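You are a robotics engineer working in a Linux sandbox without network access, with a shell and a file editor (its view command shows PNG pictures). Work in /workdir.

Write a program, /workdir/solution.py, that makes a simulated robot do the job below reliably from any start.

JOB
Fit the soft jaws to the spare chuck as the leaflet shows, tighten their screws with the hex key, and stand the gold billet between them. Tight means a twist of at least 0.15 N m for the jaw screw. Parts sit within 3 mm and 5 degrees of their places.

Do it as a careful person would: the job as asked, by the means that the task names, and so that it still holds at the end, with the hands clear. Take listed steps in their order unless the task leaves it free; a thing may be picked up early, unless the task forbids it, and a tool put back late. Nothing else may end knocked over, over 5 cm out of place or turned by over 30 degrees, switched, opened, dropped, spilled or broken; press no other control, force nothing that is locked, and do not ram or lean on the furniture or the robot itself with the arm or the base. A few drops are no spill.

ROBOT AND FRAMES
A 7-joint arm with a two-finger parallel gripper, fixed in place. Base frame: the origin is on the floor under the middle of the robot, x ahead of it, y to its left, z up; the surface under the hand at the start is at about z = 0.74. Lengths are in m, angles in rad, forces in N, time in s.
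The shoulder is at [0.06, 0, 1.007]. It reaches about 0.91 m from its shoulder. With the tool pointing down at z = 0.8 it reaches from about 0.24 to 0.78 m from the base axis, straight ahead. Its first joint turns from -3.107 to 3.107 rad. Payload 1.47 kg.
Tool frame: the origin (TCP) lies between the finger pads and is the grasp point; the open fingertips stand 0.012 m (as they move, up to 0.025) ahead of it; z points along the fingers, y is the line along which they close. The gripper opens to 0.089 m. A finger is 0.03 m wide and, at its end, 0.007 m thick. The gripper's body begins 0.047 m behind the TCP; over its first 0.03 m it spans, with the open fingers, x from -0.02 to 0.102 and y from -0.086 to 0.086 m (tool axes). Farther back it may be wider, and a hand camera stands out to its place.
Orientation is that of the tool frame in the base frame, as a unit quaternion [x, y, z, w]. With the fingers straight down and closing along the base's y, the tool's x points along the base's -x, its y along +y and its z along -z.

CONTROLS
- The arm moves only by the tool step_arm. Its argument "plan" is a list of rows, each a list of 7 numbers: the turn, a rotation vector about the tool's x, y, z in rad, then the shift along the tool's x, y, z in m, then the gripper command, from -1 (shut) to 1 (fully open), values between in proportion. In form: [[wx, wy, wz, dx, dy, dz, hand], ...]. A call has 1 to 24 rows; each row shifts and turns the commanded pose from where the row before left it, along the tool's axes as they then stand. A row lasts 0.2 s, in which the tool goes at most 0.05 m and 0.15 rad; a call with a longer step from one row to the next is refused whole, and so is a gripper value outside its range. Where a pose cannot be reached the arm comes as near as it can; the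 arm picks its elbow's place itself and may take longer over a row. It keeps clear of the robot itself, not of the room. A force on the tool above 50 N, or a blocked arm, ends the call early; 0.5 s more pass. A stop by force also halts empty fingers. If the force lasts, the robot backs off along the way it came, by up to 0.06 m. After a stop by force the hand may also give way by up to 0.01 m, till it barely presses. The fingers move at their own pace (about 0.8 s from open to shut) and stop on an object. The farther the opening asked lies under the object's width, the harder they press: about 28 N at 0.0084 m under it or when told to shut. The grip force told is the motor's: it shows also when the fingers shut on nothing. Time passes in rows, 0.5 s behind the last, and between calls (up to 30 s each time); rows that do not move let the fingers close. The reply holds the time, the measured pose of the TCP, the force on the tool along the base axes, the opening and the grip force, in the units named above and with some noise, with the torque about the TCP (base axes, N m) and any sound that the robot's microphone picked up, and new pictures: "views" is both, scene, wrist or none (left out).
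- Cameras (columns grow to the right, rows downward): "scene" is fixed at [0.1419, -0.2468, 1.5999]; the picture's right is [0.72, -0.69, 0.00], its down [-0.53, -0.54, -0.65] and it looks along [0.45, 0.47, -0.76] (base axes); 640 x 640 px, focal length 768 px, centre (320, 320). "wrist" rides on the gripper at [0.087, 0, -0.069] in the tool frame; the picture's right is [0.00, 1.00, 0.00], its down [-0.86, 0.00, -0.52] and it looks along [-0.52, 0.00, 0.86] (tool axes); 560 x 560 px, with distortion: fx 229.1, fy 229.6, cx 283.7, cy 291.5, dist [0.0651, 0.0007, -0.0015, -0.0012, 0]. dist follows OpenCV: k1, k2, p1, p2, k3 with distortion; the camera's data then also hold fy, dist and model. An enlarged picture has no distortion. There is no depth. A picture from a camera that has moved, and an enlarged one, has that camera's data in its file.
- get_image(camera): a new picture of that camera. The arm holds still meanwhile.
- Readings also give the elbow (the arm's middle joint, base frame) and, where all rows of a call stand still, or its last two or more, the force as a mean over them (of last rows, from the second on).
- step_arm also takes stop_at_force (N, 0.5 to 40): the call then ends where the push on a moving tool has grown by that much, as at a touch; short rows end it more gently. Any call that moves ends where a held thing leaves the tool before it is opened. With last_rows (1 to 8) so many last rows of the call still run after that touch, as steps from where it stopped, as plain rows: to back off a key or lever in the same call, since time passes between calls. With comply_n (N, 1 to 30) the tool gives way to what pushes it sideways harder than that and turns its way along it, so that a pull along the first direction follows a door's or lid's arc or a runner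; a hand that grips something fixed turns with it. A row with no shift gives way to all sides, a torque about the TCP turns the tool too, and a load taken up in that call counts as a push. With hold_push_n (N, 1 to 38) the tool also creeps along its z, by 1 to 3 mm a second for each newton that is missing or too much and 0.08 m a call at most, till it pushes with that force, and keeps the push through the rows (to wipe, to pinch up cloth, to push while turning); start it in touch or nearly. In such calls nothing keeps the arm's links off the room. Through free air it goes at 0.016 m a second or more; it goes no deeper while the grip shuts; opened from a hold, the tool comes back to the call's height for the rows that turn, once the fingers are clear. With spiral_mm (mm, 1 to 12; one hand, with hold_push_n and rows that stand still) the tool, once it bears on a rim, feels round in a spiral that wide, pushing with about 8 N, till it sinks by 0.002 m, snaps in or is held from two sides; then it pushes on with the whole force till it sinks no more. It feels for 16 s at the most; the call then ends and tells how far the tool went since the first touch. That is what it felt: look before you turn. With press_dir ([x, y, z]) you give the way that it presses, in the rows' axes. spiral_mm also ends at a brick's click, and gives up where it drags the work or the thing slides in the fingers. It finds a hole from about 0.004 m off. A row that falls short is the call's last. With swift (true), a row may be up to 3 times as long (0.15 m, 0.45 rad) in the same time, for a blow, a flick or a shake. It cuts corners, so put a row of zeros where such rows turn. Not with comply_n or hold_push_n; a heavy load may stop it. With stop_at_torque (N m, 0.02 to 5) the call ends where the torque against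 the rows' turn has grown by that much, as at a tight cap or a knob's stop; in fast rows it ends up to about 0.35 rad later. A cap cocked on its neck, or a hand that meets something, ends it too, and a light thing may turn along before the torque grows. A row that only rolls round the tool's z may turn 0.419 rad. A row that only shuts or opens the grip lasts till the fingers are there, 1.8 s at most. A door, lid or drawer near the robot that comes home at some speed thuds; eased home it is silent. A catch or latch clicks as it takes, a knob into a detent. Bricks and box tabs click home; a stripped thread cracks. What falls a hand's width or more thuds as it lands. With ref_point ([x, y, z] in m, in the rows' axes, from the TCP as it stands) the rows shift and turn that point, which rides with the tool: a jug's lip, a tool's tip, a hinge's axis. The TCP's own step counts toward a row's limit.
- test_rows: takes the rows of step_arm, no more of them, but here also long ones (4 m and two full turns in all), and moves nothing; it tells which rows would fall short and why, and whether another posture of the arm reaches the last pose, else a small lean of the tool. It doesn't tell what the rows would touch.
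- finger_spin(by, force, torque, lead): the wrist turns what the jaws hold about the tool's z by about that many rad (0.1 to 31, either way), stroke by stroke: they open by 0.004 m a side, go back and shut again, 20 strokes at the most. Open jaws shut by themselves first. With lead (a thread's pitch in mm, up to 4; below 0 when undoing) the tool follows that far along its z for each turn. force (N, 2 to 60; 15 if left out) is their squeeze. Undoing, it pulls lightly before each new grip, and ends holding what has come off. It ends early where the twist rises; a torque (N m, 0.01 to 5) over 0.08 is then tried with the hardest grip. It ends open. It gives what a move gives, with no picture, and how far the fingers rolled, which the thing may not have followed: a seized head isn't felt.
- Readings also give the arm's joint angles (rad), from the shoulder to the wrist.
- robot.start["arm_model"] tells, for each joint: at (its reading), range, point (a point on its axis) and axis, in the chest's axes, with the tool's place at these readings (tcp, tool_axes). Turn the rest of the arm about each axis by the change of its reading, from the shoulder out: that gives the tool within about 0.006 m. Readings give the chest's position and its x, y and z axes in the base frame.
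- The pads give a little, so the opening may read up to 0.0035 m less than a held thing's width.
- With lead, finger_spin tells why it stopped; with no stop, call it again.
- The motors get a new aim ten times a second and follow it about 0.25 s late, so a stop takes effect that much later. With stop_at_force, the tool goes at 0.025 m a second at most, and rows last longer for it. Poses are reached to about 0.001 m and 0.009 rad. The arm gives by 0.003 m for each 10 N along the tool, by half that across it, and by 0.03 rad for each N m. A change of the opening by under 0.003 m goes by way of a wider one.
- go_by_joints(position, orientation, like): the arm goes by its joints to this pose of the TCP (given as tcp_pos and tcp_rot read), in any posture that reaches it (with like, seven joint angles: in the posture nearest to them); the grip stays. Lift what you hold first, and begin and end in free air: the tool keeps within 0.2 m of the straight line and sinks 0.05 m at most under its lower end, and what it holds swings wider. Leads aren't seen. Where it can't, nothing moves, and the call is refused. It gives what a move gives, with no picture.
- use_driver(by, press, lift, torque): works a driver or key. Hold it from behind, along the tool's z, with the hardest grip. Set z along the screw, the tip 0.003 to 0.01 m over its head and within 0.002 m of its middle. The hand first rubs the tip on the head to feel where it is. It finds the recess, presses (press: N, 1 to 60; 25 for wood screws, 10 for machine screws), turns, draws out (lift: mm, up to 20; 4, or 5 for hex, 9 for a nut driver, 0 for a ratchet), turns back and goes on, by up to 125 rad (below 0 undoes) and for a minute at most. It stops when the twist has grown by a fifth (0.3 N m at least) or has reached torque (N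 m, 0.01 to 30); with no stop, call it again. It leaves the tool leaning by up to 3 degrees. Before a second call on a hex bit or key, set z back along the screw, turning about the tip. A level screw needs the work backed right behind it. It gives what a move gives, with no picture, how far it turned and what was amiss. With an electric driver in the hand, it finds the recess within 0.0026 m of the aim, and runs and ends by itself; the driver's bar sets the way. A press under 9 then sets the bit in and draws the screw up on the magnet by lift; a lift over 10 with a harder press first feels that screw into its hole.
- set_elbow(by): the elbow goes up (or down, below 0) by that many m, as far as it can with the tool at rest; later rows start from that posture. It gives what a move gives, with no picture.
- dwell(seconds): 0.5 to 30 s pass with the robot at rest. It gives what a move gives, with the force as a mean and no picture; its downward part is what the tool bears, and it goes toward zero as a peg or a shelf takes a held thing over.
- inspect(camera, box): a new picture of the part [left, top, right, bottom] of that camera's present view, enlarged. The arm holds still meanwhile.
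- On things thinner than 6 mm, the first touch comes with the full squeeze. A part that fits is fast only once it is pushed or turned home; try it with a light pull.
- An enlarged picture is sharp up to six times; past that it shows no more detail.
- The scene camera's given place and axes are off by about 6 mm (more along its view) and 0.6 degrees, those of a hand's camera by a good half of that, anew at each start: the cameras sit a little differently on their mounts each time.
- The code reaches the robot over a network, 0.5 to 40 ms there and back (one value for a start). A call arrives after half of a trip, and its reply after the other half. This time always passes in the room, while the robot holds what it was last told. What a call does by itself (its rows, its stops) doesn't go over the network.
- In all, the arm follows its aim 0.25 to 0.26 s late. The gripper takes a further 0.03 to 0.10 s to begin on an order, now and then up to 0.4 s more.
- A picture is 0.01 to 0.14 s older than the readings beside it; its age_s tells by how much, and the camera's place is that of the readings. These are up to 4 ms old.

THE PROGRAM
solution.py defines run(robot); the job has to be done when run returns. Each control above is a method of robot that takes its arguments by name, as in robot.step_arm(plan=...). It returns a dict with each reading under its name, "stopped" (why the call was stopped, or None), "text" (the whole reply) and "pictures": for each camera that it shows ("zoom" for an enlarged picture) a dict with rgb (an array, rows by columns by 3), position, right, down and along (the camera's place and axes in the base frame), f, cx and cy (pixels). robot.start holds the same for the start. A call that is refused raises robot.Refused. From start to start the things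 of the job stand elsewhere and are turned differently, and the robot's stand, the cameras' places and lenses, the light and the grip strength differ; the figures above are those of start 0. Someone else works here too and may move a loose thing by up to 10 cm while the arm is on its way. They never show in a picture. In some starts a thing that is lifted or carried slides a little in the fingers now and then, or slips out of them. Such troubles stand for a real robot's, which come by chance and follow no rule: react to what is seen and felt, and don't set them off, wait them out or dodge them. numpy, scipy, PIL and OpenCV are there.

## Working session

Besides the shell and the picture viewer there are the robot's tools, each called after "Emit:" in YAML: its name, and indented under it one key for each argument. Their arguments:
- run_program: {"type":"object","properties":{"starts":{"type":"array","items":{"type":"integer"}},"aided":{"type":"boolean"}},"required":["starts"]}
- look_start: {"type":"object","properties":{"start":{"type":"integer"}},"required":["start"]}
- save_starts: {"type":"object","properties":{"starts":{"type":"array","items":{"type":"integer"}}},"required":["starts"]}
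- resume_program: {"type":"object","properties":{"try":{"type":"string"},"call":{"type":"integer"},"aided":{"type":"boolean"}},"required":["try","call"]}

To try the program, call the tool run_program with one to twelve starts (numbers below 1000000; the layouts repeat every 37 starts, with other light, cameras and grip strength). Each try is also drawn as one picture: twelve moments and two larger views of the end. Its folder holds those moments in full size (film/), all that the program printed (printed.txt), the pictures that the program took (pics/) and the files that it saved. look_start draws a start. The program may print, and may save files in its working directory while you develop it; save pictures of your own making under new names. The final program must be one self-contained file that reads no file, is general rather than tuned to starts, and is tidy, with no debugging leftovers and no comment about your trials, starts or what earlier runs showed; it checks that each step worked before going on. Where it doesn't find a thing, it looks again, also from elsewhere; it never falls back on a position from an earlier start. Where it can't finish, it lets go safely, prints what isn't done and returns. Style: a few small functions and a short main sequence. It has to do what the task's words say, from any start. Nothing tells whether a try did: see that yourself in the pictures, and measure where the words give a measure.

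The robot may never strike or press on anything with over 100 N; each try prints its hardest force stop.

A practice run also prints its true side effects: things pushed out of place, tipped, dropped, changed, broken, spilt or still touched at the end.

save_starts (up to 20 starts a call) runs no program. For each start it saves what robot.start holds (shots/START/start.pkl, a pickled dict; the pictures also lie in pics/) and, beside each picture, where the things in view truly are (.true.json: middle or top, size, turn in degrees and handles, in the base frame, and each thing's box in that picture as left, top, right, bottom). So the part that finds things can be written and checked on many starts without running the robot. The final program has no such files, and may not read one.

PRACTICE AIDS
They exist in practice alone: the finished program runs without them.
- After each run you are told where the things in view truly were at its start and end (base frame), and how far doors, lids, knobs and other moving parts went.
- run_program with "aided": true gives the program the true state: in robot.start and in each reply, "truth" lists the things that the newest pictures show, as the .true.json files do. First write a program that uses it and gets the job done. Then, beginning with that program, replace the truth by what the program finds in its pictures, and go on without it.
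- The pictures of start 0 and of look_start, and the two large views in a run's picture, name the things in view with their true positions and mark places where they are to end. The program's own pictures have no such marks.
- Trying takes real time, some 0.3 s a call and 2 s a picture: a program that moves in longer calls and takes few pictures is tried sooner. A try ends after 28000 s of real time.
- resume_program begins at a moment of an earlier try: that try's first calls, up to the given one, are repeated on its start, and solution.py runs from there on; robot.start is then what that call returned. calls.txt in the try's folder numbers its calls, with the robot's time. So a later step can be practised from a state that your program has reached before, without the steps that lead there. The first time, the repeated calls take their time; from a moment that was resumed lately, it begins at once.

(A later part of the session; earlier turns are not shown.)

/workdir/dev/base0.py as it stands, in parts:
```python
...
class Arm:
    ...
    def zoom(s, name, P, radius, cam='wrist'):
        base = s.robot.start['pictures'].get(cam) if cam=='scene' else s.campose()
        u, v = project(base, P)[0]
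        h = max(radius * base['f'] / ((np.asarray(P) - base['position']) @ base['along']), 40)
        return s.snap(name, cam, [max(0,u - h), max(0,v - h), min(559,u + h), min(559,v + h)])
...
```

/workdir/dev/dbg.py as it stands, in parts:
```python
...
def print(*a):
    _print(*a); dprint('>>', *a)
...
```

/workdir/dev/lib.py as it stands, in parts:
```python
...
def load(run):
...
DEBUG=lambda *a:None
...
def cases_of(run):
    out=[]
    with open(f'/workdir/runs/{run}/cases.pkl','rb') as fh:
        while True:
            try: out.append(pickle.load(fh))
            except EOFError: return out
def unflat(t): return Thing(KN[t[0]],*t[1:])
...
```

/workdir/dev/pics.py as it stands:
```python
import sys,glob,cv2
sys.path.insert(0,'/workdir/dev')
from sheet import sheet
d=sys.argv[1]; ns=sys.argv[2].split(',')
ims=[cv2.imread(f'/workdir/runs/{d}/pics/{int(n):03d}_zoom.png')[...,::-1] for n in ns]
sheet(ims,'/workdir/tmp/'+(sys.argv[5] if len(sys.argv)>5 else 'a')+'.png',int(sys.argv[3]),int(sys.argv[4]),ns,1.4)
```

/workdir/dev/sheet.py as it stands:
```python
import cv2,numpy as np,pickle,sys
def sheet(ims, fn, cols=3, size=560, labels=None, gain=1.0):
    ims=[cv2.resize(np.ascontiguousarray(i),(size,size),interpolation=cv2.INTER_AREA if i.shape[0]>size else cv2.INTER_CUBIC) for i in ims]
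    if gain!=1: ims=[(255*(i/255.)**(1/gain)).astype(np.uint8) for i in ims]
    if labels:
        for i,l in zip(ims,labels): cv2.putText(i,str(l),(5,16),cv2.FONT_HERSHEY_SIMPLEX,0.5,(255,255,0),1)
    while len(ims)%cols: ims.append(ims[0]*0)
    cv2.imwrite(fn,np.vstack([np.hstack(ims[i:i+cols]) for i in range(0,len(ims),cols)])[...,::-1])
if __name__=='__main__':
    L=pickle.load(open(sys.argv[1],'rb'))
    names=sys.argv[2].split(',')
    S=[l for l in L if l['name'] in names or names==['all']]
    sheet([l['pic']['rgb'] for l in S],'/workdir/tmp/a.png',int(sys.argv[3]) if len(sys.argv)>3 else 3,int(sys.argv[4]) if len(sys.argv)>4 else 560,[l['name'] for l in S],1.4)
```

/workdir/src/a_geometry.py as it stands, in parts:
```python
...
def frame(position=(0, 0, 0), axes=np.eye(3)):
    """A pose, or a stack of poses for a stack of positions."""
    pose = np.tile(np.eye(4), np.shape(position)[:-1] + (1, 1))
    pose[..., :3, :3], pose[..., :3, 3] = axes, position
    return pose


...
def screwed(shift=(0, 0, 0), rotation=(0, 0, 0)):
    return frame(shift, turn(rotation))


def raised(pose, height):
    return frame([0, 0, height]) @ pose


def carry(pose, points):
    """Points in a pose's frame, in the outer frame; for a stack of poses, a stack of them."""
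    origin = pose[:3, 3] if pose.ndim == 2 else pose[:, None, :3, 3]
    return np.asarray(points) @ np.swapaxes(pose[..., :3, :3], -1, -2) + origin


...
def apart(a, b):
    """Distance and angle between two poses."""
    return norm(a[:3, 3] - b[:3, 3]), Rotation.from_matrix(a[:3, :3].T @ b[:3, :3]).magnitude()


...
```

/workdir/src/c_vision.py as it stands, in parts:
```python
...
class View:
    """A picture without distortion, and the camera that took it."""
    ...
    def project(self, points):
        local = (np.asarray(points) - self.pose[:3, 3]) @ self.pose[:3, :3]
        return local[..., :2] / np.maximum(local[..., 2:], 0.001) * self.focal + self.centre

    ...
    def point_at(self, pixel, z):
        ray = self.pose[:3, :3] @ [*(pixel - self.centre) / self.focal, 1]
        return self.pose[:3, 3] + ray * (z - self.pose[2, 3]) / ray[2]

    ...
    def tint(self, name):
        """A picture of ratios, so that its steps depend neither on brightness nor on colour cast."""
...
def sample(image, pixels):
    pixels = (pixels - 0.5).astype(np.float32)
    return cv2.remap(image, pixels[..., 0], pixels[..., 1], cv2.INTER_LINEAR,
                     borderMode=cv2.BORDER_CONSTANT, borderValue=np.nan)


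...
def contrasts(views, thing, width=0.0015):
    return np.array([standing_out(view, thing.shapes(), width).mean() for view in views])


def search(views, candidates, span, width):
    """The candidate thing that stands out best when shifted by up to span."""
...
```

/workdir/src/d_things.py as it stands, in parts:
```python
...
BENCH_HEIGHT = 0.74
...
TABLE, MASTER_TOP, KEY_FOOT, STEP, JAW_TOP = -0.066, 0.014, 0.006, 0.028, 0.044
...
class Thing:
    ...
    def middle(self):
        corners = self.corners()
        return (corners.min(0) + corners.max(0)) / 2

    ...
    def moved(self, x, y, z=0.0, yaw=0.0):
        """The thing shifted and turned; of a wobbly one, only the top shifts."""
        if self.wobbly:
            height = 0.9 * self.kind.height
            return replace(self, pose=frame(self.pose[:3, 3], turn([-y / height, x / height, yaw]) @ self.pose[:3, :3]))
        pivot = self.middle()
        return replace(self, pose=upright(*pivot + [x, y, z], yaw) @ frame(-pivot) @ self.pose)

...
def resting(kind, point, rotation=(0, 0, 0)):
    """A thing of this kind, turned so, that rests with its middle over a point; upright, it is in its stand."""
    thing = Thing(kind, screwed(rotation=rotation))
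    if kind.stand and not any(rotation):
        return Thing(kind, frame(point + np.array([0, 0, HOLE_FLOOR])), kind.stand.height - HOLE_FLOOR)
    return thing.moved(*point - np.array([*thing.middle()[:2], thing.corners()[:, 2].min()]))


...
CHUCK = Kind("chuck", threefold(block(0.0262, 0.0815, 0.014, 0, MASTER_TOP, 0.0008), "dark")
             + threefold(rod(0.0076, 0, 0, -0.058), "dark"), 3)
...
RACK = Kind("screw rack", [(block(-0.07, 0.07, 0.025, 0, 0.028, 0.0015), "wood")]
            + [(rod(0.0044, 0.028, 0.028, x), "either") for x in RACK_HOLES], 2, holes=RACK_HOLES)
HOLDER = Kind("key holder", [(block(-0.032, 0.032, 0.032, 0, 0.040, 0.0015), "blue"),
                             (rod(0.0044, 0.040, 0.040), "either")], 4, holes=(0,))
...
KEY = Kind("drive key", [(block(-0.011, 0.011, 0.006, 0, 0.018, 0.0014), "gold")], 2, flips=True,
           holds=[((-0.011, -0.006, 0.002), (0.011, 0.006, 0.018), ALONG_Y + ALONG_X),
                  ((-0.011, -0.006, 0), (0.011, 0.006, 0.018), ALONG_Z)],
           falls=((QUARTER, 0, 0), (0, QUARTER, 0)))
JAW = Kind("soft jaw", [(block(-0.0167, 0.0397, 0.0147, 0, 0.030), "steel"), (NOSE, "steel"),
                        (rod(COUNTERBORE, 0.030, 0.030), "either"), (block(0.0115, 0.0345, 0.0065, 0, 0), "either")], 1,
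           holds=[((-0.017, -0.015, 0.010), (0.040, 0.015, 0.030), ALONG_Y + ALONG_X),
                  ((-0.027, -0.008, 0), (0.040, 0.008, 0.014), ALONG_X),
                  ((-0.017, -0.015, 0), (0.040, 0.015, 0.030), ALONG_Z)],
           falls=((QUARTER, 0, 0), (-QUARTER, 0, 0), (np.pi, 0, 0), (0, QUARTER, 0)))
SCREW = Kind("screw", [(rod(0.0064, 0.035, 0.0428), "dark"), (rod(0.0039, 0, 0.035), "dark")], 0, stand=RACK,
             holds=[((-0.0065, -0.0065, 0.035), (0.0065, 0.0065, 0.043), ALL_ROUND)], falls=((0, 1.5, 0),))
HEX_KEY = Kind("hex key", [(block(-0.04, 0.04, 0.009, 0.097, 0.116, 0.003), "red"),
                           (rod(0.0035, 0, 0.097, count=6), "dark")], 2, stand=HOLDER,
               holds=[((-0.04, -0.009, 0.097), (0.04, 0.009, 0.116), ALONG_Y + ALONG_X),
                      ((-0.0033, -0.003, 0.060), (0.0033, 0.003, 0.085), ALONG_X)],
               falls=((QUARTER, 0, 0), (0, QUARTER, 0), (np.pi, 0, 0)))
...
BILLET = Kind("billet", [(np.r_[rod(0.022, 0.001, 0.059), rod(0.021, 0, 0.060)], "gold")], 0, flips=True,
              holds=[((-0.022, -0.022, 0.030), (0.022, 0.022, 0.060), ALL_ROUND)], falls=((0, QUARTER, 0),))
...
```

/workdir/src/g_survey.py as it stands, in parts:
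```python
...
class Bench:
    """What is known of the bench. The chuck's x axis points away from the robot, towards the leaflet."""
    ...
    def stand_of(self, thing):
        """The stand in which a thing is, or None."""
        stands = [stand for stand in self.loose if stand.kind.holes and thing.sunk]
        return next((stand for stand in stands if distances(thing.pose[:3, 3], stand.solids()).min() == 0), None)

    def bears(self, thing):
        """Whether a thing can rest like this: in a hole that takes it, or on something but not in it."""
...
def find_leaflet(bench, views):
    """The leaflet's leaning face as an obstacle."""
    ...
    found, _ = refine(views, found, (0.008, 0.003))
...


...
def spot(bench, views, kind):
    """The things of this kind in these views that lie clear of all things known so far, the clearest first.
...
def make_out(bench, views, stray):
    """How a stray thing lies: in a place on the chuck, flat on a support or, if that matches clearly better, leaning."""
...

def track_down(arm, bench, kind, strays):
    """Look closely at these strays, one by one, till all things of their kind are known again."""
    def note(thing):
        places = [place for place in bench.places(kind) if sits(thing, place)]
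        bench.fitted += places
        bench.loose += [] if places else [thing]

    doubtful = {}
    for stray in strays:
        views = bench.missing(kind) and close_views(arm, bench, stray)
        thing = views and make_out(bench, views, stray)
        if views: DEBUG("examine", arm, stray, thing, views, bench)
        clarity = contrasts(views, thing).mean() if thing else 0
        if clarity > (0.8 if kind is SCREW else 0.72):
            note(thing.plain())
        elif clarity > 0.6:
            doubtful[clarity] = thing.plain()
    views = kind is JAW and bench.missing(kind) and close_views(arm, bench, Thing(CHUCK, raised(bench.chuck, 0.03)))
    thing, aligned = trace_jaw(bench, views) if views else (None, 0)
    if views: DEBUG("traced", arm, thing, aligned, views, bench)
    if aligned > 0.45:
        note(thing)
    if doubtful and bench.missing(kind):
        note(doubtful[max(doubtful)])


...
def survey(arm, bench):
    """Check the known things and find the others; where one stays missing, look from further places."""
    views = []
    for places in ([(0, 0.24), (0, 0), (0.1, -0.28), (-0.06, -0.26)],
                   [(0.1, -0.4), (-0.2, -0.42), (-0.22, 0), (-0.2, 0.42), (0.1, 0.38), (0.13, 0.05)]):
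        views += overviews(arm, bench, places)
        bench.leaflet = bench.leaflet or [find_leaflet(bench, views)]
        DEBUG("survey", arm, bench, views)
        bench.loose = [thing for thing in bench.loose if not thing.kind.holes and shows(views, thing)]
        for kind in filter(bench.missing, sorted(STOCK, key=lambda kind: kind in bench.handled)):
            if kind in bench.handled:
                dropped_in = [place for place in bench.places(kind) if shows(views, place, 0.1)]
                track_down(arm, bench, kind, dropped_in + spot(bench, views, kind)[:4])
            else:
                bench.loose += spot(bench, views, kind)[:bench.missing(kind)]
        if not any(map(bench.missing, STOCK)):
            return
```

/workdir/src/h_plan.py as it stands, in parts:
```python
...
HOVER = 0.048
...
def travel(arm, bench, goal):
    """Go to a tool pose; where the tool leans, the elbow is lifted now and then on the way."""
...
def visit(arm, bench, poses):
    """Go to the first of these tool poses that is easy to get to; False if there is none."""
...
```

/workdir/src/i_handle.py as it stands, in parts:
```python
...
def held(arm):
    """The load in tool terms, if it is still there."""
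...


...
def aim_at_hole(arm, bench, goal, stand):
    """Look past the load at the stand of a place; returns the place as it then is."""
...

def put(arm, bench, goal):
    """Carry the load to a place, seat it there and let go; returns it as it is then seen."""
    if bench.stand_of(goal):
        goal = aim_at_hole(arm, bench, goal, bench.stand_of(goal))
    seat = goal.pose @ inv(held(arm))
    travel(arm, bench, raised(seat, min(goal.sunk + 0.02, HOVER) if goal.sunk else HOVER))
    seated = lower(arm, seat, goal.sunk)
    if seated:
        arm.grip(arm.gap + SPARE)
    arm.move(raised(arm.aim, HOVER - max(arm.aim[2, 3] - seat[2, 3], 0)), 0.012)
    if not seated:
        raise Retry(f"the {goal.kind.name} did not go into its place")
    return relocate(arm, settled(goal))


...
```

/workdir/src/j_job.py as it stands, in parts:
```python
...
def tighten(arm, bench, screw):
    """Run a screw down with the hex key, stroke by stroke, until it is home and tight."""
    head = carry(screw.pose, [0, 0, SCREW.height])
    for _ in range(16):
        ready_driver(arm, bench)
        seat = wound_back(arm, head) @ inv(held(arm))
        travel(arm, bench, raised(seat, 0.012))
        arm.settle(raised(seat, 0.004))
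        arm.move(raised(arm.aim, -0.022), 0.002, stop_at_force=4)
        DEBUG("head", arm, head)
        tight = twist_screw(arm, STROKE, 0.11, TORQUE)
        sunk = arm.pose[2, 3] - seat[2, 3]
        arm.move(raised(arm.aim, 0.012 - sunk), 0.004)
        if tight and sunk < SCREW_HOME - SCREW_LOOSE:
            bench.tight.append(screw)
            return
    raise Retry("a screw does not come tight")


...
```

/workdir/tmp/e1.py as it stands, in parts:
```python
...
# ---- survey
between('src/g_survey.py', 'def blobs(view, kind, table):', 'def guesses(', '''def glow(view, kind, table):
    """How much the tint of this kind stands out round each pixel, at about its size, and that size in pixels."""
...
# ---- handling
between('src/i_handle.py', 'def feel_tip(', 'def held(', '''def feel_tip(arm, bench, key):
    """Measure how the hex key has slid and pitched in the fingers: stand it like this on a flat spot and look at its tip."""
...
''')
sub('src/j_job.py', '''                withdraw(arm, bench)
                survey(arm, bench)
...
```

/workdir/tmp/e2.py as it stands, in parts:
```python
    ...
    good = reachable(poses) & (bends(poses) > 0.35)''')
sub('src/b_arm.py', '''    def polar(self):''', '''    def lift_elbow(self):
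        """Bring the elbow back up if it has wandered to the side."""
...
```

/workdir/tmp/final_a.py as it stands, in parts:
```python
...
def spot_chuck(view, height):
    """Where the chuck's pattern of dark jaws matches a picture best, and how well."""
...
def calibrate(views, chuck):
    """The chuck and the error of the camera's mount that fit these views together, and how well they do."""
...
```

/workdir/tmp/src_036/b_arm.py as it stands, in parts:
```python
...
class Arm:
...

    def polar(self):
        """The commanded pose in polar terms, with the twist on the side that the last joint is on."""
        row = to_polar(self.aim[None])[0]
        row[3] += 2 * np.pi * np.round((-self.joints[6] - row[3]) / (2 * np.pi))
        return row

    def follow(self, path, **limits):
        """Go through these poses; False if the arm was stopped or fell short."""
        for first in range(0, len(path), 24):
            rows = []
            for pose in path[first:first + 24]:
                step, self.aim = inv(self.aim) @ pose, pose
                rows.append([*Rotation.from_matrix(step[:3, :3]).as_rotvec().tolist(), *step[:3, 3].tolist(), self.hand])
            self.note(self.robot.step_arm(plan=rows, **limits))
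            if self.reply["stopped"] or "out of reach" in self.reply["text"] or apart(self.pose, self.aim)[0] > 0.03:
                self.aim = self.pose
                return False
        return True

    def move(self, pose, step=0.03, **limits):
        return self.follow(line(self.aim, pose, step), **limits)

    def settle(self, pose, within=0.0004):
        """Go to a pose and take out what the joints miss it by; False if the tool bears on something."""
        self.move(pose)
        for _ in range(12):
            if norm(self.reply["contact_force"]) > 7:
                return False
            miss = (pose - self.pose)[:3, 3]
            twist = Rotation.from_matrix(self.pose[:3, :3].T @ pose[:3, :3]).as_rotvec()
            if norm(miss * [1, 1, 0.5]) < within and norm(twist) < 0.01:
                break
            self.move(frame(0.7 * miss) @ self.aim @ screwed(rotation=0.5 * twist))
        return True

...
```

```bash
cd /workdir; cat dev/lib.py dev/inject.py; cat dev/exp.py | head -20; grep -h "examine screw" runs/*/dbg.txt | cut -c1-170 | tail -60
```

```text
import glob, pickle, sys, time
for f in sorted(glob.glob('/workdir/src/[a-z]_*.py')): exec(compile(open(f).read(), f, 'exec'))
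sys.path.insert(0,'/workdir/dev')
from sheet import sheet
np.set_printoptions(suppress=True, precision=2, linewidth=200)
def load(run):
    out=[]
    with open(f'/workdir/runs/{run}/log.pkl','rb') as fh:
        while True:
            try: l=pickle.load(fh)
            except EOFError: break
            if 'png' in l: l['pic']['rgb']=cv2.imdecode(l.pop('png'),1)
            out.append(l)
    return out
def draw(view, shapes, gain=1.3, im=None, col=(255,0,255)):
    if im is None: im = (255 * (np.clip(view.rgb,0,255) / 255) ** (1 / gain)).astype(np.uint8).copy()
    for k,b,n in outlines(view, shapes):
        for u, v in view.project(b @ shapes[k][0]):
            if 0 <= u < im.shape[1]-1 and 0 <= v < im.shape[0]: im[int(v), int(u):int(u)+2] = col
    return im
KN={k.name:k for k in STOCK}
KN['shaft']=SHAFT
DEBUG=lambda *a:None
def things_of(run):
    out=[]
    with open(f'/workdir/runs/{run}/things.pkl','rb') as fh:
        while True:
            try: out.append(pickle.load(fh))
            except EOFError: return out
def cases_of(run):
    out=[]
    with open(f'/workdir/runs/{run}/cases.pkl','rb') as fh:
        while True:
            try: out.append(pickle.load(fh))
            except EOFError: return out
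def unflat(t): return Thing(KN[t[0]],*t[1:])
def undump(d):
    b=Bench(Thing(CHUCK,d['chuck'])); b.leaflet=d['leaflet']; b.loose=[unflat(t) for t in d['loose']]; b.fitted=[unflat(t) for t in d['fitted']]
    b.handled={KN[k] for k in d['handled']}; b.key_yaw=d['key_yaw']; return b
def wire(im,view,solids,col=(255,255,0)):
    for into,half,r in solids:
        P=inv(into)
        if r: C=[carry(P,rod(r,z,z)[:32]) for z in (-half[2],half[2])]; E=[(c[i],c[i-1]) for c in C for i in range(32)]
        else:
            c=np.array(list(product((-1,1),repeat=3))); E=[(carry(P,a*half),carry(P,b*half)) for a in c for b in c if np.abs(a-b).sum()==2]
        for a,b in E:
            if min((a-view.pose[:3,3])@view.pose[:3,2],(b-view.pose[:3,3])@view.pose[:3,2])>0.02:
                cv2.line(im,tuple(view.project(a).astype(int).tolist()),tuple(view.project(b).astype(int).tolist()),col,1)
    return im
KN['key']=KEY
# drop injection (practice only)
PATIENCE = 5
DROPS = {KEY: 2, JAW: 2, SCREW: 2, HEX_KEY: 2, BILLET: 1}
RNG = None; FULL = False
_travel = travel
def travel(arm, bench, goal):
    if arm.load and DROPS[arm.load.kind] > 0 and apart(goal, arm.pose)[0] > 0.1 and RNG.random() < (0.7 if arm.load.kind in (HEX_KEY, BILLET) else 0.55):
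        kind = arm.load.kind; DROPS[kind] -= 1
        path = route(arm, bench, goal)
        if len(path):
            k = int(RNG.integers(0, len(path))); first = max(0, k - 18)
            if first: arm.follow(path[:first])
            rows = []
            for i, pose in enumerate(path[first:k + 4], first):
                step, arm.aim = inv(arm.aim) @ pose, pose
                rows.append([*Rotation.from_matrix(step[:3, :3]).as_rotvec().tolist(), *step[:3, 3].tolist(), -1.0 if i < k - 1 else min(1.0, 2 * (arm.gap + 0.006) / OPEN - 1)])
            arm.hand = rows[-1][-1]; arm.act('step_arm', plan=rows)
            dprint(arm.robot.n, 'INJECT', kind.name, k, len(path), ((inv(bench.chuck) @ path[k])[:3, 3] * 1000).round())
            raise Retry('dropped')
    _travel(arm, bench, goal)
_tighten = tighten
def tighten(arm, bench, screw):
    if FULL and not bench.tight: return _tighten(arm, bench, screw)
    ready_driver(arm, bench)
    if DROPS[HEX_KEY] and len(bench.tight) < 2: put_down(arm, bench)
    bench.tight.append(screw)
_twist = twist_screw
def twist_screw(arm, angle, step, torque):
    ok = _twist(arm, angle, step, torque)
    if ok:
        tip = (arm.pose @ arm.load.pose)[:3, 3]; out = []
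        for i in range(30):
            arm.note(arm.robot.step_arm(plan=[[*(-0.02 * arm.aim[2, :3]).tolist(), 0, 0, 0, -1], [0, 0, 0, 0, 0, 0, -1], [0, 0, 0, 0, 0, 0, -1]], ref_point=held(arm)[:3, 3].tolist()))
            m = arm.reply['moment'][2]
            T = min([t for t in arm.robot._r.inspect(camera='wrist', box=[200, 150, 360, 310])['truth'] if t['name'] == 'jaw screw'], key=lambda t: norm(t['centre'][:2] - tip[:2]))
            out.append((round(np.degrees(heading(arm.pose))), m, T['yaw']))
            if abs(m) > 0.9: break
        dprint('PROBE', out, T); arm.aim = arm.pose
    return ok
def run(robot):
    global RNG, FULL
    seed = int(robot.start['pictures']['scene']['rgb'].sum()); RNG = np.random.default_rng(seed); FULL = PROBE
    try:
        arm = Arm(Spy(robot)); bench = Bench(find_chuck(arm))
        while to_do(bench):
            work(arm, bench)
            if to_do(bench):
                words, step, *args = to_do(bench)[0]; print('FAILED', words)
                if arm.load: arm.grip(OPEN)
                if step is fit_part:
                    if args[0] is JAW: break
                    place = bench.places(args[0])[0]; bench.fitted.append(place); bench.tight.append(place)
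                    bench.loose = [t for t in bench.loose if t.kind is not args[0] or t.stands_up()]
                else:
                    bench.tight += bench.fitted; STOCK[HEX_KEY] = 0; bench.loose = [t for t in bench.loose if t.kind is not HEX_KEY]
                    globals()['key_is_home'] = lambda bench: True
        withdraw(arm, bench)
    except Exception as e:
        import traceback
        dprint(traceback.format_exc()); _print('CRASH', repr(e), traceback.extract_tb(e.__traceback__)[-1][1:3])
_print2 = print
def print(*a): dprint('>>', *a) if 'FAILED' not in a else _print2(*a)
PROBE = True
426 t690 examine screw [ -30. -125.  -59.] up [-1.  0.  0.] -> [-1.    0.    0.07] [0.57 0.73] err [ 0.3 -0.   0.5  0. ]
440 t718 examine screw [ -44. -149.  -39.] up [0. 0. 1.] -> [-1.    0.    0.07] [0.59 0.95] err [ 0.1 -0.   0.5  0. ]
479 t803 examine screw [ -82. -168.  -59.] up [-1.  0.  0.] -> [-1.    0.    0.07] [0.88 0.93] err [ 0.1 -0.2  0.2  0. ]
465 t772 examine screw [-20.  35.  34.] up [0. 0. 1.] -> [0. 0. 1.] [0.48 0.58] err [28.5 23.2 68.5  0. ]
476 t794 examine screw [ 142. -115.  -27.] up [-1.  0.  0.] -> [-1.    0.    0.07] [0.47 0.35] err [-139.2 -125.2   -5.9    0. ]
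488 t822 examine screw [-10.  58.  51.] up [-1.  0.  0.] -> [-0.86 -0.42 -0.29] [0.39 0.48] err [43.7  8.5 50.5  0. ]
502 t848 examine screw [ 9. -5.  7.] up [-1.  0.  0.] -> [-1.    0.    0.07] [0.58 0.26] err [-28.    1.2  84.1   0. ]
516 t875 examine screw [-15. -68.  21.] up [-1.  0.  0.] -> [-0.86 -0.46  0.22] [0.68 0.33] err [-76.3  17.9  73.6   0. ]
560 t976 examine screw [40. -0. 34.] up [0. 0. 1.] -> [0. 0. 1.] [0.35 0.59] err [ -6.6 -37.1  68.5   0. ]
573 t1001 examine screw [-20.  35.  34.] up [0. 0. 1.] -> [0. 0. 1.] [0.49 0.58] err [28.4 23.2 68.5  0. ]
587 t1029 examine screw [-20. -35.  34.] up [0. 0. 1.] -> [0. 0. 1.] [0.44 0.57] err [-40.1  22.2  68.5   0. ]
599 t1051 examine screw [-1. 31.  7.] up [-1.  0.  0.] -> [-1.    0.    0.07] [0.51 0.61] err [14.8 13.6 68.1  0. ]
610 t1074 examine screw [-10.  58.  51.] up [-1.  0.  0.] -> [-0.82 -0.17  0.55] [0.47 0.47] err [41.4  8.9 76.   0. ]
624 t1102 examine screw [ 5. -5. 27.] up [-1.  0.  0.] -> [-1.    0.    0.07] [-0.17  0.68] err [ -4.2 -22.5  60.4   0. ]
636 t1126 examine screw [30. 18. 51.] up [-1.  0.  0.] -> [0. 0. 1.] [0.33 0.51] err [ -6.7 -37.1  68.5   0. ]
733 t1259 examine screw [-20. -35.  34.] up [0. 0. 1.] -> [0. 0. 1.] [0.48 0.55] err [-69.1   0.2  -0.5   0. ]
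747 t1284 examine screw [-15. -66.  21.] up [-1.  0.  0.] -> [-1.    0.    0.07] [ 0.79 -0.31] err [-63.5  54.4 -14.9   0. ]
765 t1314 examine screw [-145. -216.  -39.] up [0. 0. 1.] -> [0. 0. 1.] [0.28 0.28] err [-219.4  149.1   -3.8    0. ]
777 t1336 examine screw [-1. -6.  7.] up [-1.  0.  0.] -> [-0.59 -0.8  -0.13] [0.51 0.63] err [-16.4 -14.2  13.2   0. ]
789 t1360 examine screw [-3. 40. 62.] up [-1.  0.  0.] -> [-1.    0.    0.07] [0.39 0.64] err [-6.4 -6.1 26.1  0. ]
834 t1451 examine screw [-20. -35.  34.] up [0. 0. 1.] -> [0. 0. 1.] [0.44 0.59] err [-69.3   0.3  -0.5   0. ]
846 t1473 examine screw [-3. 29.  7.] up [-1.  0.  0.] -> [-1.    0.    0.07] [0.49 0.59] err [-14.4  -8.2  -0.9   0. ]
858 t1496 examine screw [-15. -66.  21.] up [-1.  0.  0.] -> [-1.    0.    0.07] [0.46 0.17] err [-45.2  36.5  15.1   0. ]
871 t1521 examine screw [ 9. 32. 64.] up [-1.  0.  0.] -> [-1.    0.    0.07] [0.37 0.52] err [-17.4 -25.  -14.9   0. ]
883 t1545 examine screw [32. 18. 62.] up [-1.  0.  0.] -> [-1.    0.    0.07] [0.19 0.78] err [ 15.4  -8.9 -28.9   0. ]
915 t1607 examine screw [-16. -67.  21.] up [-1.  0.  0.] -> [-0.67 -0.64  0.38] [0.72 0.37] err [-69.8  54.6   1.8   0. ]
934 t1640 examine screw [-125. -257.  -39.] up [0. 0. 1.] -> [-0.42  0.9   0.05] [0.26 0.58] err [-235.2  106.3   -6.8    0. ]
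945 t1662 examine screw [-4. 31.  7.] up [-1.  0.  0.] -> [-0.89  0.45  0.1 ] [0.53 0.68] err [-13.1  -9.4  -1.6   0. ]
957 t1688 examine screw [ -5. -90.  61.] up [-1.  0.  0.] -> [-0.42  0.24 -0.88] [0.68 0.55] err [-70.9  51.    7.    0. ]
975 t1750 examine screw [ -6. -77.  41.] up [-0.  0. -1.] -> [-0.79 -0.6   0.14] [0.7  0.24] err [-69.3  55.5   1.5   0. ]
1007 t1811 examine screw [-13. -66.  21.] up [-1.  0.  0.] -> [-1.    0.    0.07] [0.44 0.17] err [-45.3  35.5  15.1   0. ]
1021 t1840 examine screw [-145. -216.  -39.] up [0. 0. 1.] -> [0. 0. 1.] [0.32 0.24] err [-220.6  149.2   -3.8    0. ]
1035 t1868 examine screw [-125. -255.  -39.] up [0. 0. 1.] -> [-0.94 -0.34 -0.02] [0.22 0.51] err [-221.7  116.6   -2.     0. ]
1046 t1890 examine screw [-2. 28.  7.] up [-1.  0.  0.] -> [-1.    0.    0.07] [0.49 0.58] err [-14.5  -8.1  -0.9   0. ]
1085 t1988 examine screw [-20. -35.  34.] up [0. 0. 1.] -> [0. 0. 1.] [0.44 0.57] err [-35.   60.   -0.5   0. ]
1097 t2011 examine screw [-1. 32.  7.] up [-1.  0.  0.] -> [-1.    0.    0.07] [0.48 0.65] err [-14.   -8.5  -0.9   0. ]
1110 t2036 examine screw [-125. -255.  -39.] up [0. 0. 1.] -> [0. 0. 1.] [0.31 0.32] err [-260.1  127.4   -3.8    0. ]
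1123 t2059 examine screw [-11.  63.  59.] up [-1.  0.  0.] -> [-1.    0.    0.07] [0.46 0.43] err [ 13.1 -15.  -28.9   0. ]
1137 t2087 examine screw [-117. -277.  -59.] up [-1.  0.  0.] -> [-0.99  0.1   0.04] [0.61 0.28] err [-289.6  119.    -6.6    0. ]
1165 t2141 examine screw [-2. 28.  7.] up [-1.  0.  0.] -> [-1.    0.    0.07] [0.48 0.61] err [-14.1  -8.4  -0.9   0. ]
1178 t2168 examine screw [-14. -67.  21.] up [-1.  0.  0.] -> [-0.97  0.07  0.23] [0.72 0.34] err [-70.5  55.9   4.4   0. ]
1190 t2194 examine screw [-12.  63.  59.] up [-1.  0.  0.] -> [-0.99  0.14  0.1 ] [0.5  0.46] err [ 14.1 -14.6 -26.8   0. ]
1204 t2223 examine screw [-146. -215.  -39.] up [0. 0. 1.] -> [0. 0. 1.] [0.28 0.29] err [-219.2  148.8   -3.8    0. ]
1245 t2320 examine screw [-20. -35.  34.] up [0. 0. 1.] -> [0. 0. 1.] [0.45 0.56] err [-35.   59.9  -0.5   0. ]
1257 t2345 examine screw [-2. 28.  7.] up [-1.  0.  0.] -> [-1.    0.    0.07] [0.47 0.59] err [-14.3  -8.3  -0.9   0. ]
1269 t2370 examine screw [ 4. -6. 25.] up [-1.  0.  0.] -> [-1.    0.    0.07] [0.41 0.36] err [-21.   40.   15.1   0. ]
1283 t2400 examine screw [-146. -215.  -39.] up [0. 0. 1.] -> [0. 0. 1.] [0.26 0.28] err [-219.2  148.8   -3.8    0. ]
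1296 t2426 examine screw [-14. -67.  21.] up [-1.  0.  0.] -> [-1.    0.    0.07] [0.68 0.04] err [-76.7  56.1  15.1   0. ]
1328 t2491 examine screw [-11.  63.  59.] up [-1.  0.  0.] -> [-1.    0.    0.07] [0.45 0.42] err [ 13.4 -14.6 -28.9   0. ]
1343 t2519 examine screw [-13. -66.  21.] up [-1.  0.  0.] -> [-1.    0.    0.07] [0.43 0.2 ] err [-45.2  35.9  15.1   0. ]
1355 t2543 examine screw [-3. 28.  7.] up [-1.  0.  0.] -> [-1.    0.    0.07] [0.48 0.58] err [-14.6  -8.3  -0.9   0. ]
1367 t2565 examine screw [ 144. -112.  -27.] up [-1.  0.  0.] -> [-0.63  0.36  0.69] [0.47 0.69] err [-129.9  -90.3  -77.8    0. ]
1408 t2664 examine screw [-20. -35.  34.] up [0. 0. 1.] -> [0. 0. 1.] [0.46 0.57] err [-35.1  60.1  -0.5   0. ]
1420 t2687 examine screw [-3. 28.  7.] up [-1.  0.  0.] -> [-1.    0.    0.07] [0.5 0.6] err [-14.3  -8.4  -0.9   0. ]
1433 t2714 examine screw [-118. -279.  -59.] up [-1.  0.  0.] -> [0. 0. 1.] [0.31 0.28] err [-261.7  127.5   -3.8    0. ]
1445 t2739 examine screw [-11.  63.  59.] up [-1.  0.  0.] -> [-1.    0.    0.07] [0.49 0.44] err [ 13.4 -14.7 -28.9   0. ]
1455 t2760 examine screw [-22. -13.   7.] up [-1.  0.  0.] -> [-0.73  0.33 -0.6 ] [0.81 0.55] err [-23.4  49.7  -4.2   0. ]
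1472 t2814 examine screw [ 26. -44.  29.] up [-1.  0. -1.] -> [-0.76  0.53  0.38] [0.59 0.23] err [-18.5 -21.2 -21.3   0. ]
453 t609 examine screw [40.  0. 34.] up [0. 0. 1.] -> [0. 0. 1.] [0.28 0.49] err [ 60.8 -34.6  -0.3   0. ]
466 t630 examine screw [ 114. -108.  -59.] up [-1.  0.  0.] -> [-1.    0.    0.07] [0.9  0.95] err [ 0.4 -0.2  0.3  0. ]
```

```bash
cd /workdir; cat > dev/tblack.py <<'E'
exec(open('/workdir/dev/lib.py').read())
import os, json
from multiprocessing import Pool
def feats(views,t):
    out=[]
    for v in views:
        px=v.project(carry(t.pose,[[0,0,z] for z in np.linspace(max(t.sunk,0.003),0.04,20)]))[None]
        d=v.tint('dark'); p=v.tint('pale')
        out.append([np.nanmedian(sample(d,px))-np.nanmedian(d), np.nanmedian(sample(p,px))])
    return np.array(out)
def one(run):
    try: C=[c for c in cases_of(run) if c[0]=='examine' and c[3][0]=='screw']
    except Exception: return []
    if not C: return []
    L=[]
    with open(f'/workdir/runs/{run}/log.pkl','rb') as fh:
        while True:
            try: L.append(pickle.load(fh))
            except EOFError: break
    out=[]
    for c in C[:40]:
        views=[]
        for i in c[1]:
            pic=dict(L[i]['pic']); 
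            if 'png' in L[i]: pic['rgb']=cv2.imdecode(L[i]['png'],1)
            views.append(View(pic,c[5]))
        t=unflat(c[3]); T=[x for i in c[1] for x in L[i]['truth'] or [] if x['name']=='jaw screw']
        err=min([norm(carry(t.pose,[0,0,.0215])-x['centre']) for x in T],default=1)
        cl=contrasts(views,t).mean()
        if cl>0.55:
            f=feats(views,t); p=(inv(c[4]['chuck'])@frame(t.middle()))[:3,3]*1000
            out.append((err<0.008,round(cl,2),run,p.round(),f[:,0],f[:,1]))
    return out
if __name__=='__main__':
    runs=[r for r in sorted(os.listdir('runs')) if os.path.exists(f'runs/{r}/cases.pkl')]
    R=[x for o in Pool(4).map(one,runs) for x in o]
    real=[r for r in R if r[0]]
    print(len(real),'real: dark max over views',np.percentile([r[4].max() for r in real],[0,5,50]),'pale max',np.percentile([r[5].max() for r in real],[0,5,50]))
    for r in sorted(R,key=lambda r:(r[0],r[1])):
        if r[0] and r[1]<0.8 or (not r[0] and r[1]>0.6): print(*r)
    for n,pts in ((504,[(155,200),(157,250)]),(555,[(132,100),(132,200)]),(753,[(220,100),(215,200)])):
        im=cv2.imread(f'runs/042_start1033/pics/{n}_zoom.png')[...,::-1].astype(float); l=np.log(cv2.GaussianBlur(im,(0,0),1)+12); s=len(im)/300
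        for x,y in pts:
            row=l[int(y*s),int((x-12)*s):int((x+12)*s)]; k=row.mean(1).argmin()
            print(n,'dark',round(np.median(l.mean(2))-row[k].mean(),2),'pale',round(row[k,2]-row[k,0],2))
E
nproc; time python3 dev/tblack.py 2>&1 | cut -c1-150 | tail -60
```

```text
2
multiprocessing.pool.RemoteTraceback: 
"""
Traceback (most recent call last):
  File "/workdir/dev/tblack.py", line 16, in one
    with open(f'/workdir/runs/{run}/log.pkl','rb') as fh:
         ~~~~^^^^^^^^^^^^^^^^^^^^^^^^^^^^^^^^^^^^^
FileNotFoundError: [Errno 2] No such file or directory: '/workdir/runs/028_start17/log.pkl'
"""

The above exception was the direct cause of the following exception:

Traceback (most recent call last):
  File "/workdir/dev/tblack.py", line 36, in <module>
    R=[x for o in Pool(4).map(one,runs) for x in o]
                  ~~~~~~~~~~~^^^^^^^^^^
FileNotFoundError: [Errno 2] No such file or directory: '/workdir/runs/028_start17/log.pkl'
real	0m2.739s
user	0m1.898s
sys	0m0.992s
```

```bash
cd /workdir; sed -i "s#if os.path.exists(f'runs/{r}/cases.pkl')#if os.path.exists(f'runs/{r}/cases.pkl') and os.path.exists(f'runs/{r}/log.pkl')#; s/Pool(4)/Pool(2)/" dev/tblack.py; time python3 dev/tblack.py 2>&1 | cut -c1-150 | tail -60; df -h . | tail -1; du -sh runs
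```

```text
44 real: dark max over views [1.08 1.14 1.56] pale max [-0.27  0.    0.19]
True 0.57 030_start4 [-99. -45. -59.] [0.94 1.23] [0.05 0.1 ]
True 0.58 030_start8 [-152.  -62.  -59.] [1.54 1.14] [0.13 0.19]
True 0.6 030_start3 [ -31. -114.  -59.] [1.35 1.62] [0.16 0.17]
True 0.6 030_start8 [-152.  -62.  -59.] [1.58 1.13] [0.15 0.18]
True 0.6 032_start19 [  12. -116.  -59.] [1.33 0.92] [0.07 0.2 ]
True 0.64 030_start7 [-81. -73. -52.] [1.53 1.71] [0.19 0.19]
True 0.65 035_start35 [ -29. -125.  -59.] [0.95 1.63] [0.18 0.14]
True 0.71 030_start7 [-81. -74. -51.] [1.5 1.7] [0.17 0.2 ]
True 0.72 030_start7 [-81. -74. -52.] [1.54 1.58] [0.16 0.19]
True 0.72 035_start31 [ 20. -31.   7.] [1.34 1.8 ] [0.26 0.18]
True 0.73 035_start31 [ 15. -38.   8.] [1.18 1.62] [0.27 0.25]
True 0.74 030_start8 [-153.  -62.  -59.] [1.53 0.96] [0.06 0.21]
True 0.75 030_start4 [-101.  -41.  -52.] [1.4  1.17] [0.15 0.12]
True 0.76 032_start16 [ -58. -116.  -59.] [0.84 1.66] [0.18 0.19]
True 0.76 032_start19 [  12. -118.  -59.] [1.31 1.  ] [0.09 0.19]
True 0.77 032_start19 [  22. -254.  -38.] [0.82 1.08] [-0.36 -0.27]
True 0.77 032_start19 [  24. -256.  -38.] [0.78 1.13] [-0.34 -0.09]
True 0.77 035_start35 [ -29. -125.  -59.] [0.92 1.64] [0.17 0.13]
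True 0.78 032_start19 [  35. -210.  -38.] [0.8  1.14] [-0.29  0.01]
True 0.78 035_start31 [ 17. -34.   5.] [1.12 1.85] [0.27 0.21]
504 dark 1.14 pale -0.36
504 dark 1.19 pale -0.29
555 dark 1.06 pale -0.34
555 dark 1.07 pale -0.28
753 dark 1.03 pale -0.34
753 dark 1.11 pale -0.34
/dev/vda        252G  5.3G   76G   7% /
3.6G	runs
real	0m2.712s
user	0m2.569s
sys	0m1.193s
```

```bash
cd /workdir; grep -h PROBE runs/*/dbg.txt | cut -c1-260 | head -4; cp -r src tmp/src_a; cat dev/ed.py; python3 - <<'E'
def sub(f,a,b):
    s=open('src/'+f).read(); assert s.count(a)==1,(f,a,s.count(a)); open('src/'+f,'w').write(s.replace(a,b))
sub('b_arm.py','''            self.note(self.robot.step_arm(plan=rows, **limits))
            if self.reply["stopped"] or "out of reach" in self.reply["text"] or apart(self.pose, self.aim)[0] > 0.03:
                self.aim = self.pose
                return False
        return True
''','''            self.note(self.robot.step_arm(plan=rows, **limits))
            miss = apart(self.pose, self.aim)[0]
            if self.reply["stopped"] or "out of reach" in self.reply["text"] or miss > 0.03:
                self.aim = self.pose
                return False
            if miss > 0.006 and not self.bears():
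                self.aim = self.pose
        return True
''')
sub('b_arm.py','''            if norm(self.reply["contact_force"]) > 7:
                return False
''','''            if self.bears():
                return False
''')
sub('b_arm.py','''    def polar(self):
''','''    def bears(self):
        """Whether the tool pushes or pulls on something."""
        return norm(self.reply["contact_force"]) > 7

    def polar(self):
''')
sub('j_job.py','''def tighten(arm, bench, screw):
''','''def slacken(arm):
    """Turn back bit by bit until the hex key no longer binds in the screw's socket."""
    for _ in range(6):
        if arm.reply["moment"][2] > 0.08:
            arm.move(arm.aim @ screwed(rotation=[0, 0, -0.015]))


def tighten(arm, bench, screw):
''')
sub('j_job.py','''        arm.move(raised(arm.aim, 0.012 - sunk), 0.004)
''','''        slacken(arm)
        DEBUG("slack", arm, arm.reply["moment"][2])
        arm.move(raised(arm.aim, 0.012 - sunk), 0.004)
        DEBUG("lifted", arm, ((arm.pose - arm.aim)[:3, 3] * 1000).round(1), arm.reply["contact_force"])
''')
sub('i_handle.py','''def put(arm, bench, goal):
    """Carry the load to a place, seat it there and let go; returns it as it is then seen."""
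    if bench.stand_of(goal):
        goal = aim_at_hole(arm, bench, goal, bench.stand_of(goal))
    seat = goal.pose @ inv(held(arm))
    travel(arm, bench, raised(seat, min(goal.sunk + 0.02, HOVER) if goal.sunk else HOVER))
''','''def skirt_bore(arm, bench, over):
    """Take the load round to the side of the chuck where it is to be; the fingers can fetch nothing out of the bore."""
    here, there = [complex(*(pose - bench.chuck)[:2, 3]) for pose in (arm.pose @ held(arm), over)]
    around = np.angle(here / there)
    if abs(around) > 1.2:
        aside = 0.11 * np.exp(1j * (np.angle(there) + 0.9 * np.sign(around))) - there
        visit(arm, bench, frame([[aside.real, aside.imag, z] for z in (0, 0.02, 0.04)]) @ over @ inv(held(arm)))


def put(arm, bench, goal):
    """Carry the load to a place, seat it there and let go; returns it as it is then seen."""
    height = min(goal.sunk + 0.02, HOVER) if goal.sunk else HOVER
    if bench.stand_of(goal):
        goal = aim_at_hole(arm, bench, goal, bench.stand_of(goal))
    elif goal.sunk and goal.kind in (KEY, SCREW):
        skirt_bore(arm, bench, raised(goal.pose, height))
    seat = goal.pose @ inv(held(arm))
    travel(arm, bench, raised(seat, height))
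''')
sub('g_survey.py','''def track_down(arm, bench, kind, strays):
    """Look closely at these strays, one by one, till all things of their kind are known again."""
''','''def is_shadow(views, thing):
    """Whether what seems a screw has the brown of the bench in all views, unlike blackened steel."""
    axis = carry(thing.pose, np.linspace([0, 0, thing.sunk], [0, 0, thing.kind.height], 20))
    return thing.kind is SCREW and all(np.mean(sample(view.tint("pale"), view.project(axis)[None]) > -0.15) < 0.25
                                       for view in views)


def track_down(arm, bench, kind, strays, lenient=True):
    """Look closely at these strays till all things of their kind are known again; if lenient, a faint match may do."""
''')
sub('g_survey.py','''        elif clarity > 0.6:
''','''        elif lenient and clarity > 0.6 and not is_shadow(views, thing):
''')
sub('g_survey.py','''    for places in ([(0, 0.24), (0, 0), (0.1, -0.28), (-0.06, -0.26)],
                   [(0.1, -0.4), (-0.2, -0.42), (-0.22, 0), (-0.2, 0.42), (0.1, 0.38), (0.13, 0.05)]):
''','''    nearby = [(0, 0.24), (0, 0), (0.1, -0.28), (-0.06, -0.26)]
    further = [(0.1, -0.4), (-0.2, -0.42), (-0.22, 0), (-0.2, 0.42), (0.1, 0.38), (0.13, 0.05)]
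    for places in (nearby, further):
''')
sub('g_survey.py','''dropped_in + spot(bench, views, kind)[:4])''','''dropped_in + spot(bench, views, kind)[:4], lenient=places is further)''')
E
cat > dev/t1033.py <<'E'
exec(open('/workdir/dev/lib.py').read())
import json
def V(d,n,mount=np.eye(4),cam='zoom'):
    j=json.load(open(f'runs/{d}/pics/{n:03d}_{cam}.json')); j['rgb']=cv2.imread(f'runs/{d}/pics/{n:03d}_{cam}.png')[...,::-1]; return View(j,mount)
def setup(d,cal,first):
    _,pose=spot_chuck(V(d,0,cam='scene'),BENCH_HEIGHT-TABLE+0.006); ch=Thing(CHUCK,raised(pose,-0.006))
    views=[V(d,n) for n in cal]
    ch=search(views[:1],[ch.moved(0,0,0,y) for y in np.arange(-0.15,0.16,0.03)],0.03,0.002)
    ch,mount,share=calibrate(views,ch); b=Bench(ch)
    views=[V(d,n,mount) for n in first]; b.leaflet=[find_leaflet(b,views)]
    for k in (HOLDER,RACK,HEX_KEY,BILLET): b.loose+=spot(b,views,k)[:1]
    b.fitted+=b.places(KEY)+b.places(JAW); b.handled={KEY,JAW,SCREW}
    return b,mount
def meet(views,z):
    return np.mean([v.point_at(np.array(v.rgb.shape[:2])/2,z) for v in views],0)
for d,cal,first,pairs in (('042_start1033',[5,9,12,16,21,25,28],[38,42,45,49],[(494,504),(512,519),(346,354),(745,753),(766,773)]),('042_start1034',[6,10,13,17,22,26,29],[39,44,47,51],[(547,554),(634,641)])):
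    b,mount=setup(d,cal,first)
    for p in pairs:
        views=[V(d,n,mount) for n in p]; c=meet(views,b.table+0.006)
        t=make_out(b,views,resting(SCREW,np.r_[c[:2],b.table],SCREW.falls[0]))
        axis=carry(t.pose,np.linspace([0,0,t.sunk],[0,0,t.kind.height],20))
        print(p,contrasts(views,t),is_shadow(views,t),[np.nanpercentile(sample(v.tint('pale'),v.project(axis)[None]),75).round(2) for v in views])
E
time python3 dev/t1033.py
```

```text
PROBE [(124, 0.17, -17.0), (123, 0.33, -18.0), (122, 0.37, -19.0), (121, 0.36, -20.0), (120, 0.38, -21.0), (119, 0.41, -22.0), (117, 0.42, -23.0), (116, 0.46, -24.0), (115, 0.46, -26.0), (114, 0.52, -26.0), (113, 0.5, -28.0), (112, 0.54, -29.0), (111, 0.54, -3
def sub(f, a, b):
    f='/workdir/'+f; s=open(f).read(); assert s.count(a)==1, (f,a,s.count(a)); open(f,'w').write(s.replace(a,b))
def between(f, a, b, new):
    f='/workdir/'+f; s=open(f).read(); i=s.index(a); j=s.index(b,i) if b else len(s); open(f,'w').write(s[:i]+new+s[j:])
(494, 504) [0.64 0.69] True [np.float32(-0.34), np.float32(-0.3)]
(512, 519) [0.63 0.77] True [np.float32(-0.3), np.float32(-0.32)]
(346, 354) [0.71 0.74] True [np.float32(-0.32), np.float32(-0.31)]
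(745, 753) [0.73 0.66] True [np.float32(-0.33), np.float32(-0.3)]
(766, 773) [0.77 0.64] True [np.float32(-0.31), np.float32(-0.31)]
(547, 554) [0.84 0.93] False [np.float32(0.1), np.float32(0.18)]
(634, 641) [0.81 0.93] False [np.float32(0.17), np.float32(0.17)]
real	0m19.081s
user	0m19.957s
sys	0m0.217s
```

```bash
cd /workdir; sed -i 's/out.append((err<0.008,round(cl,2),run,p.round(),f\[:,0\],f\[:,1\]))/out.append((err<0.008,round(cl,2),run,p.round(),f[:,0],f[:,1],is_shadow(views,t),t.pose[2,:3].round(2)))/' dev/tblack.py; python3 dev/tblack.py | grep "\] True"; for r in 042_start1031 041_start1025; do ls runs/$r/pics | grep zoom.png | sed 's/_zoom.png//g' | sort -n | head -42| tr '\n' ' '; echo; done; cat runs/041_start1025/printed.txt
```

```text
006 010 013 017 022 026 029 038 043 046 050 055 086 091 122 127 167 171 190 197 222 229 240 243 246 249 255 261 266 291 295 315 319 346 351 378 382 403 407 419 439 454 
008 011 015 018 023 027 030 042 045 049 052 058 080 085 105 110 118 123 126 130 136 144 149 177 181 203 208 226 230 239 242 245 248 255 262 267 286 290 317 322 353 357 
the drive key is not where it should be; looking again
the fingers met something on the way to the soft jaw; looking again
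Done.
```

```bash
cd /workdir; python3 dev/pics.py 042_start1031 38,222,229,240,255,266 6 300 s1031a; python3 dev/pics.py 041_start1025 42,226,230,239,255,267 6 300 s1025a; python3 -c "
import cv2,numpy as np
cv2.imwrite('tmp/s1031b.png',np.vstack([cv2.imread('tmp/s1031a.png'),cv2.imread('tmp/s1025a.png')]))"
python3 - <<'E'
import glob
for d,a,b in (('runs/042_start1031',229,240),('runs/041_start1025',230,239)):
    ns=sorted(int(f.split('/')[-1].split('_')[0]) for f in glob.glob(d+'/pics/*zoom.json'))
    calls=[l.split() for l in open(d+'/calls.txt')]
    m=dict(zip(ns,[c for c in calls if c[3]=='inspect']))
    print(' | '.join(f'{c[0]} {c[1]} {c[3][:4]}' for c in calls[int(m[a][0])-1:int(m[b][0])]))
E
```

```text
197 259.6 insp | 198 261.2 step | 199 262.9 step | 200 264.1 step | 201 266.4 step | 202 268.6 step | 203 269.8 step | 204 270.7 step | 205 274.8 step | 206 275.8 dwel | 207 275.8 insp
197 282.1 insp | 198 283.6 step | 199 285.4 step | 200 286.6 step | 201 290.5 step | 202 291.5 step | 203 294.6 step | 204 295.6 dwel | 205 295.6 insp
```

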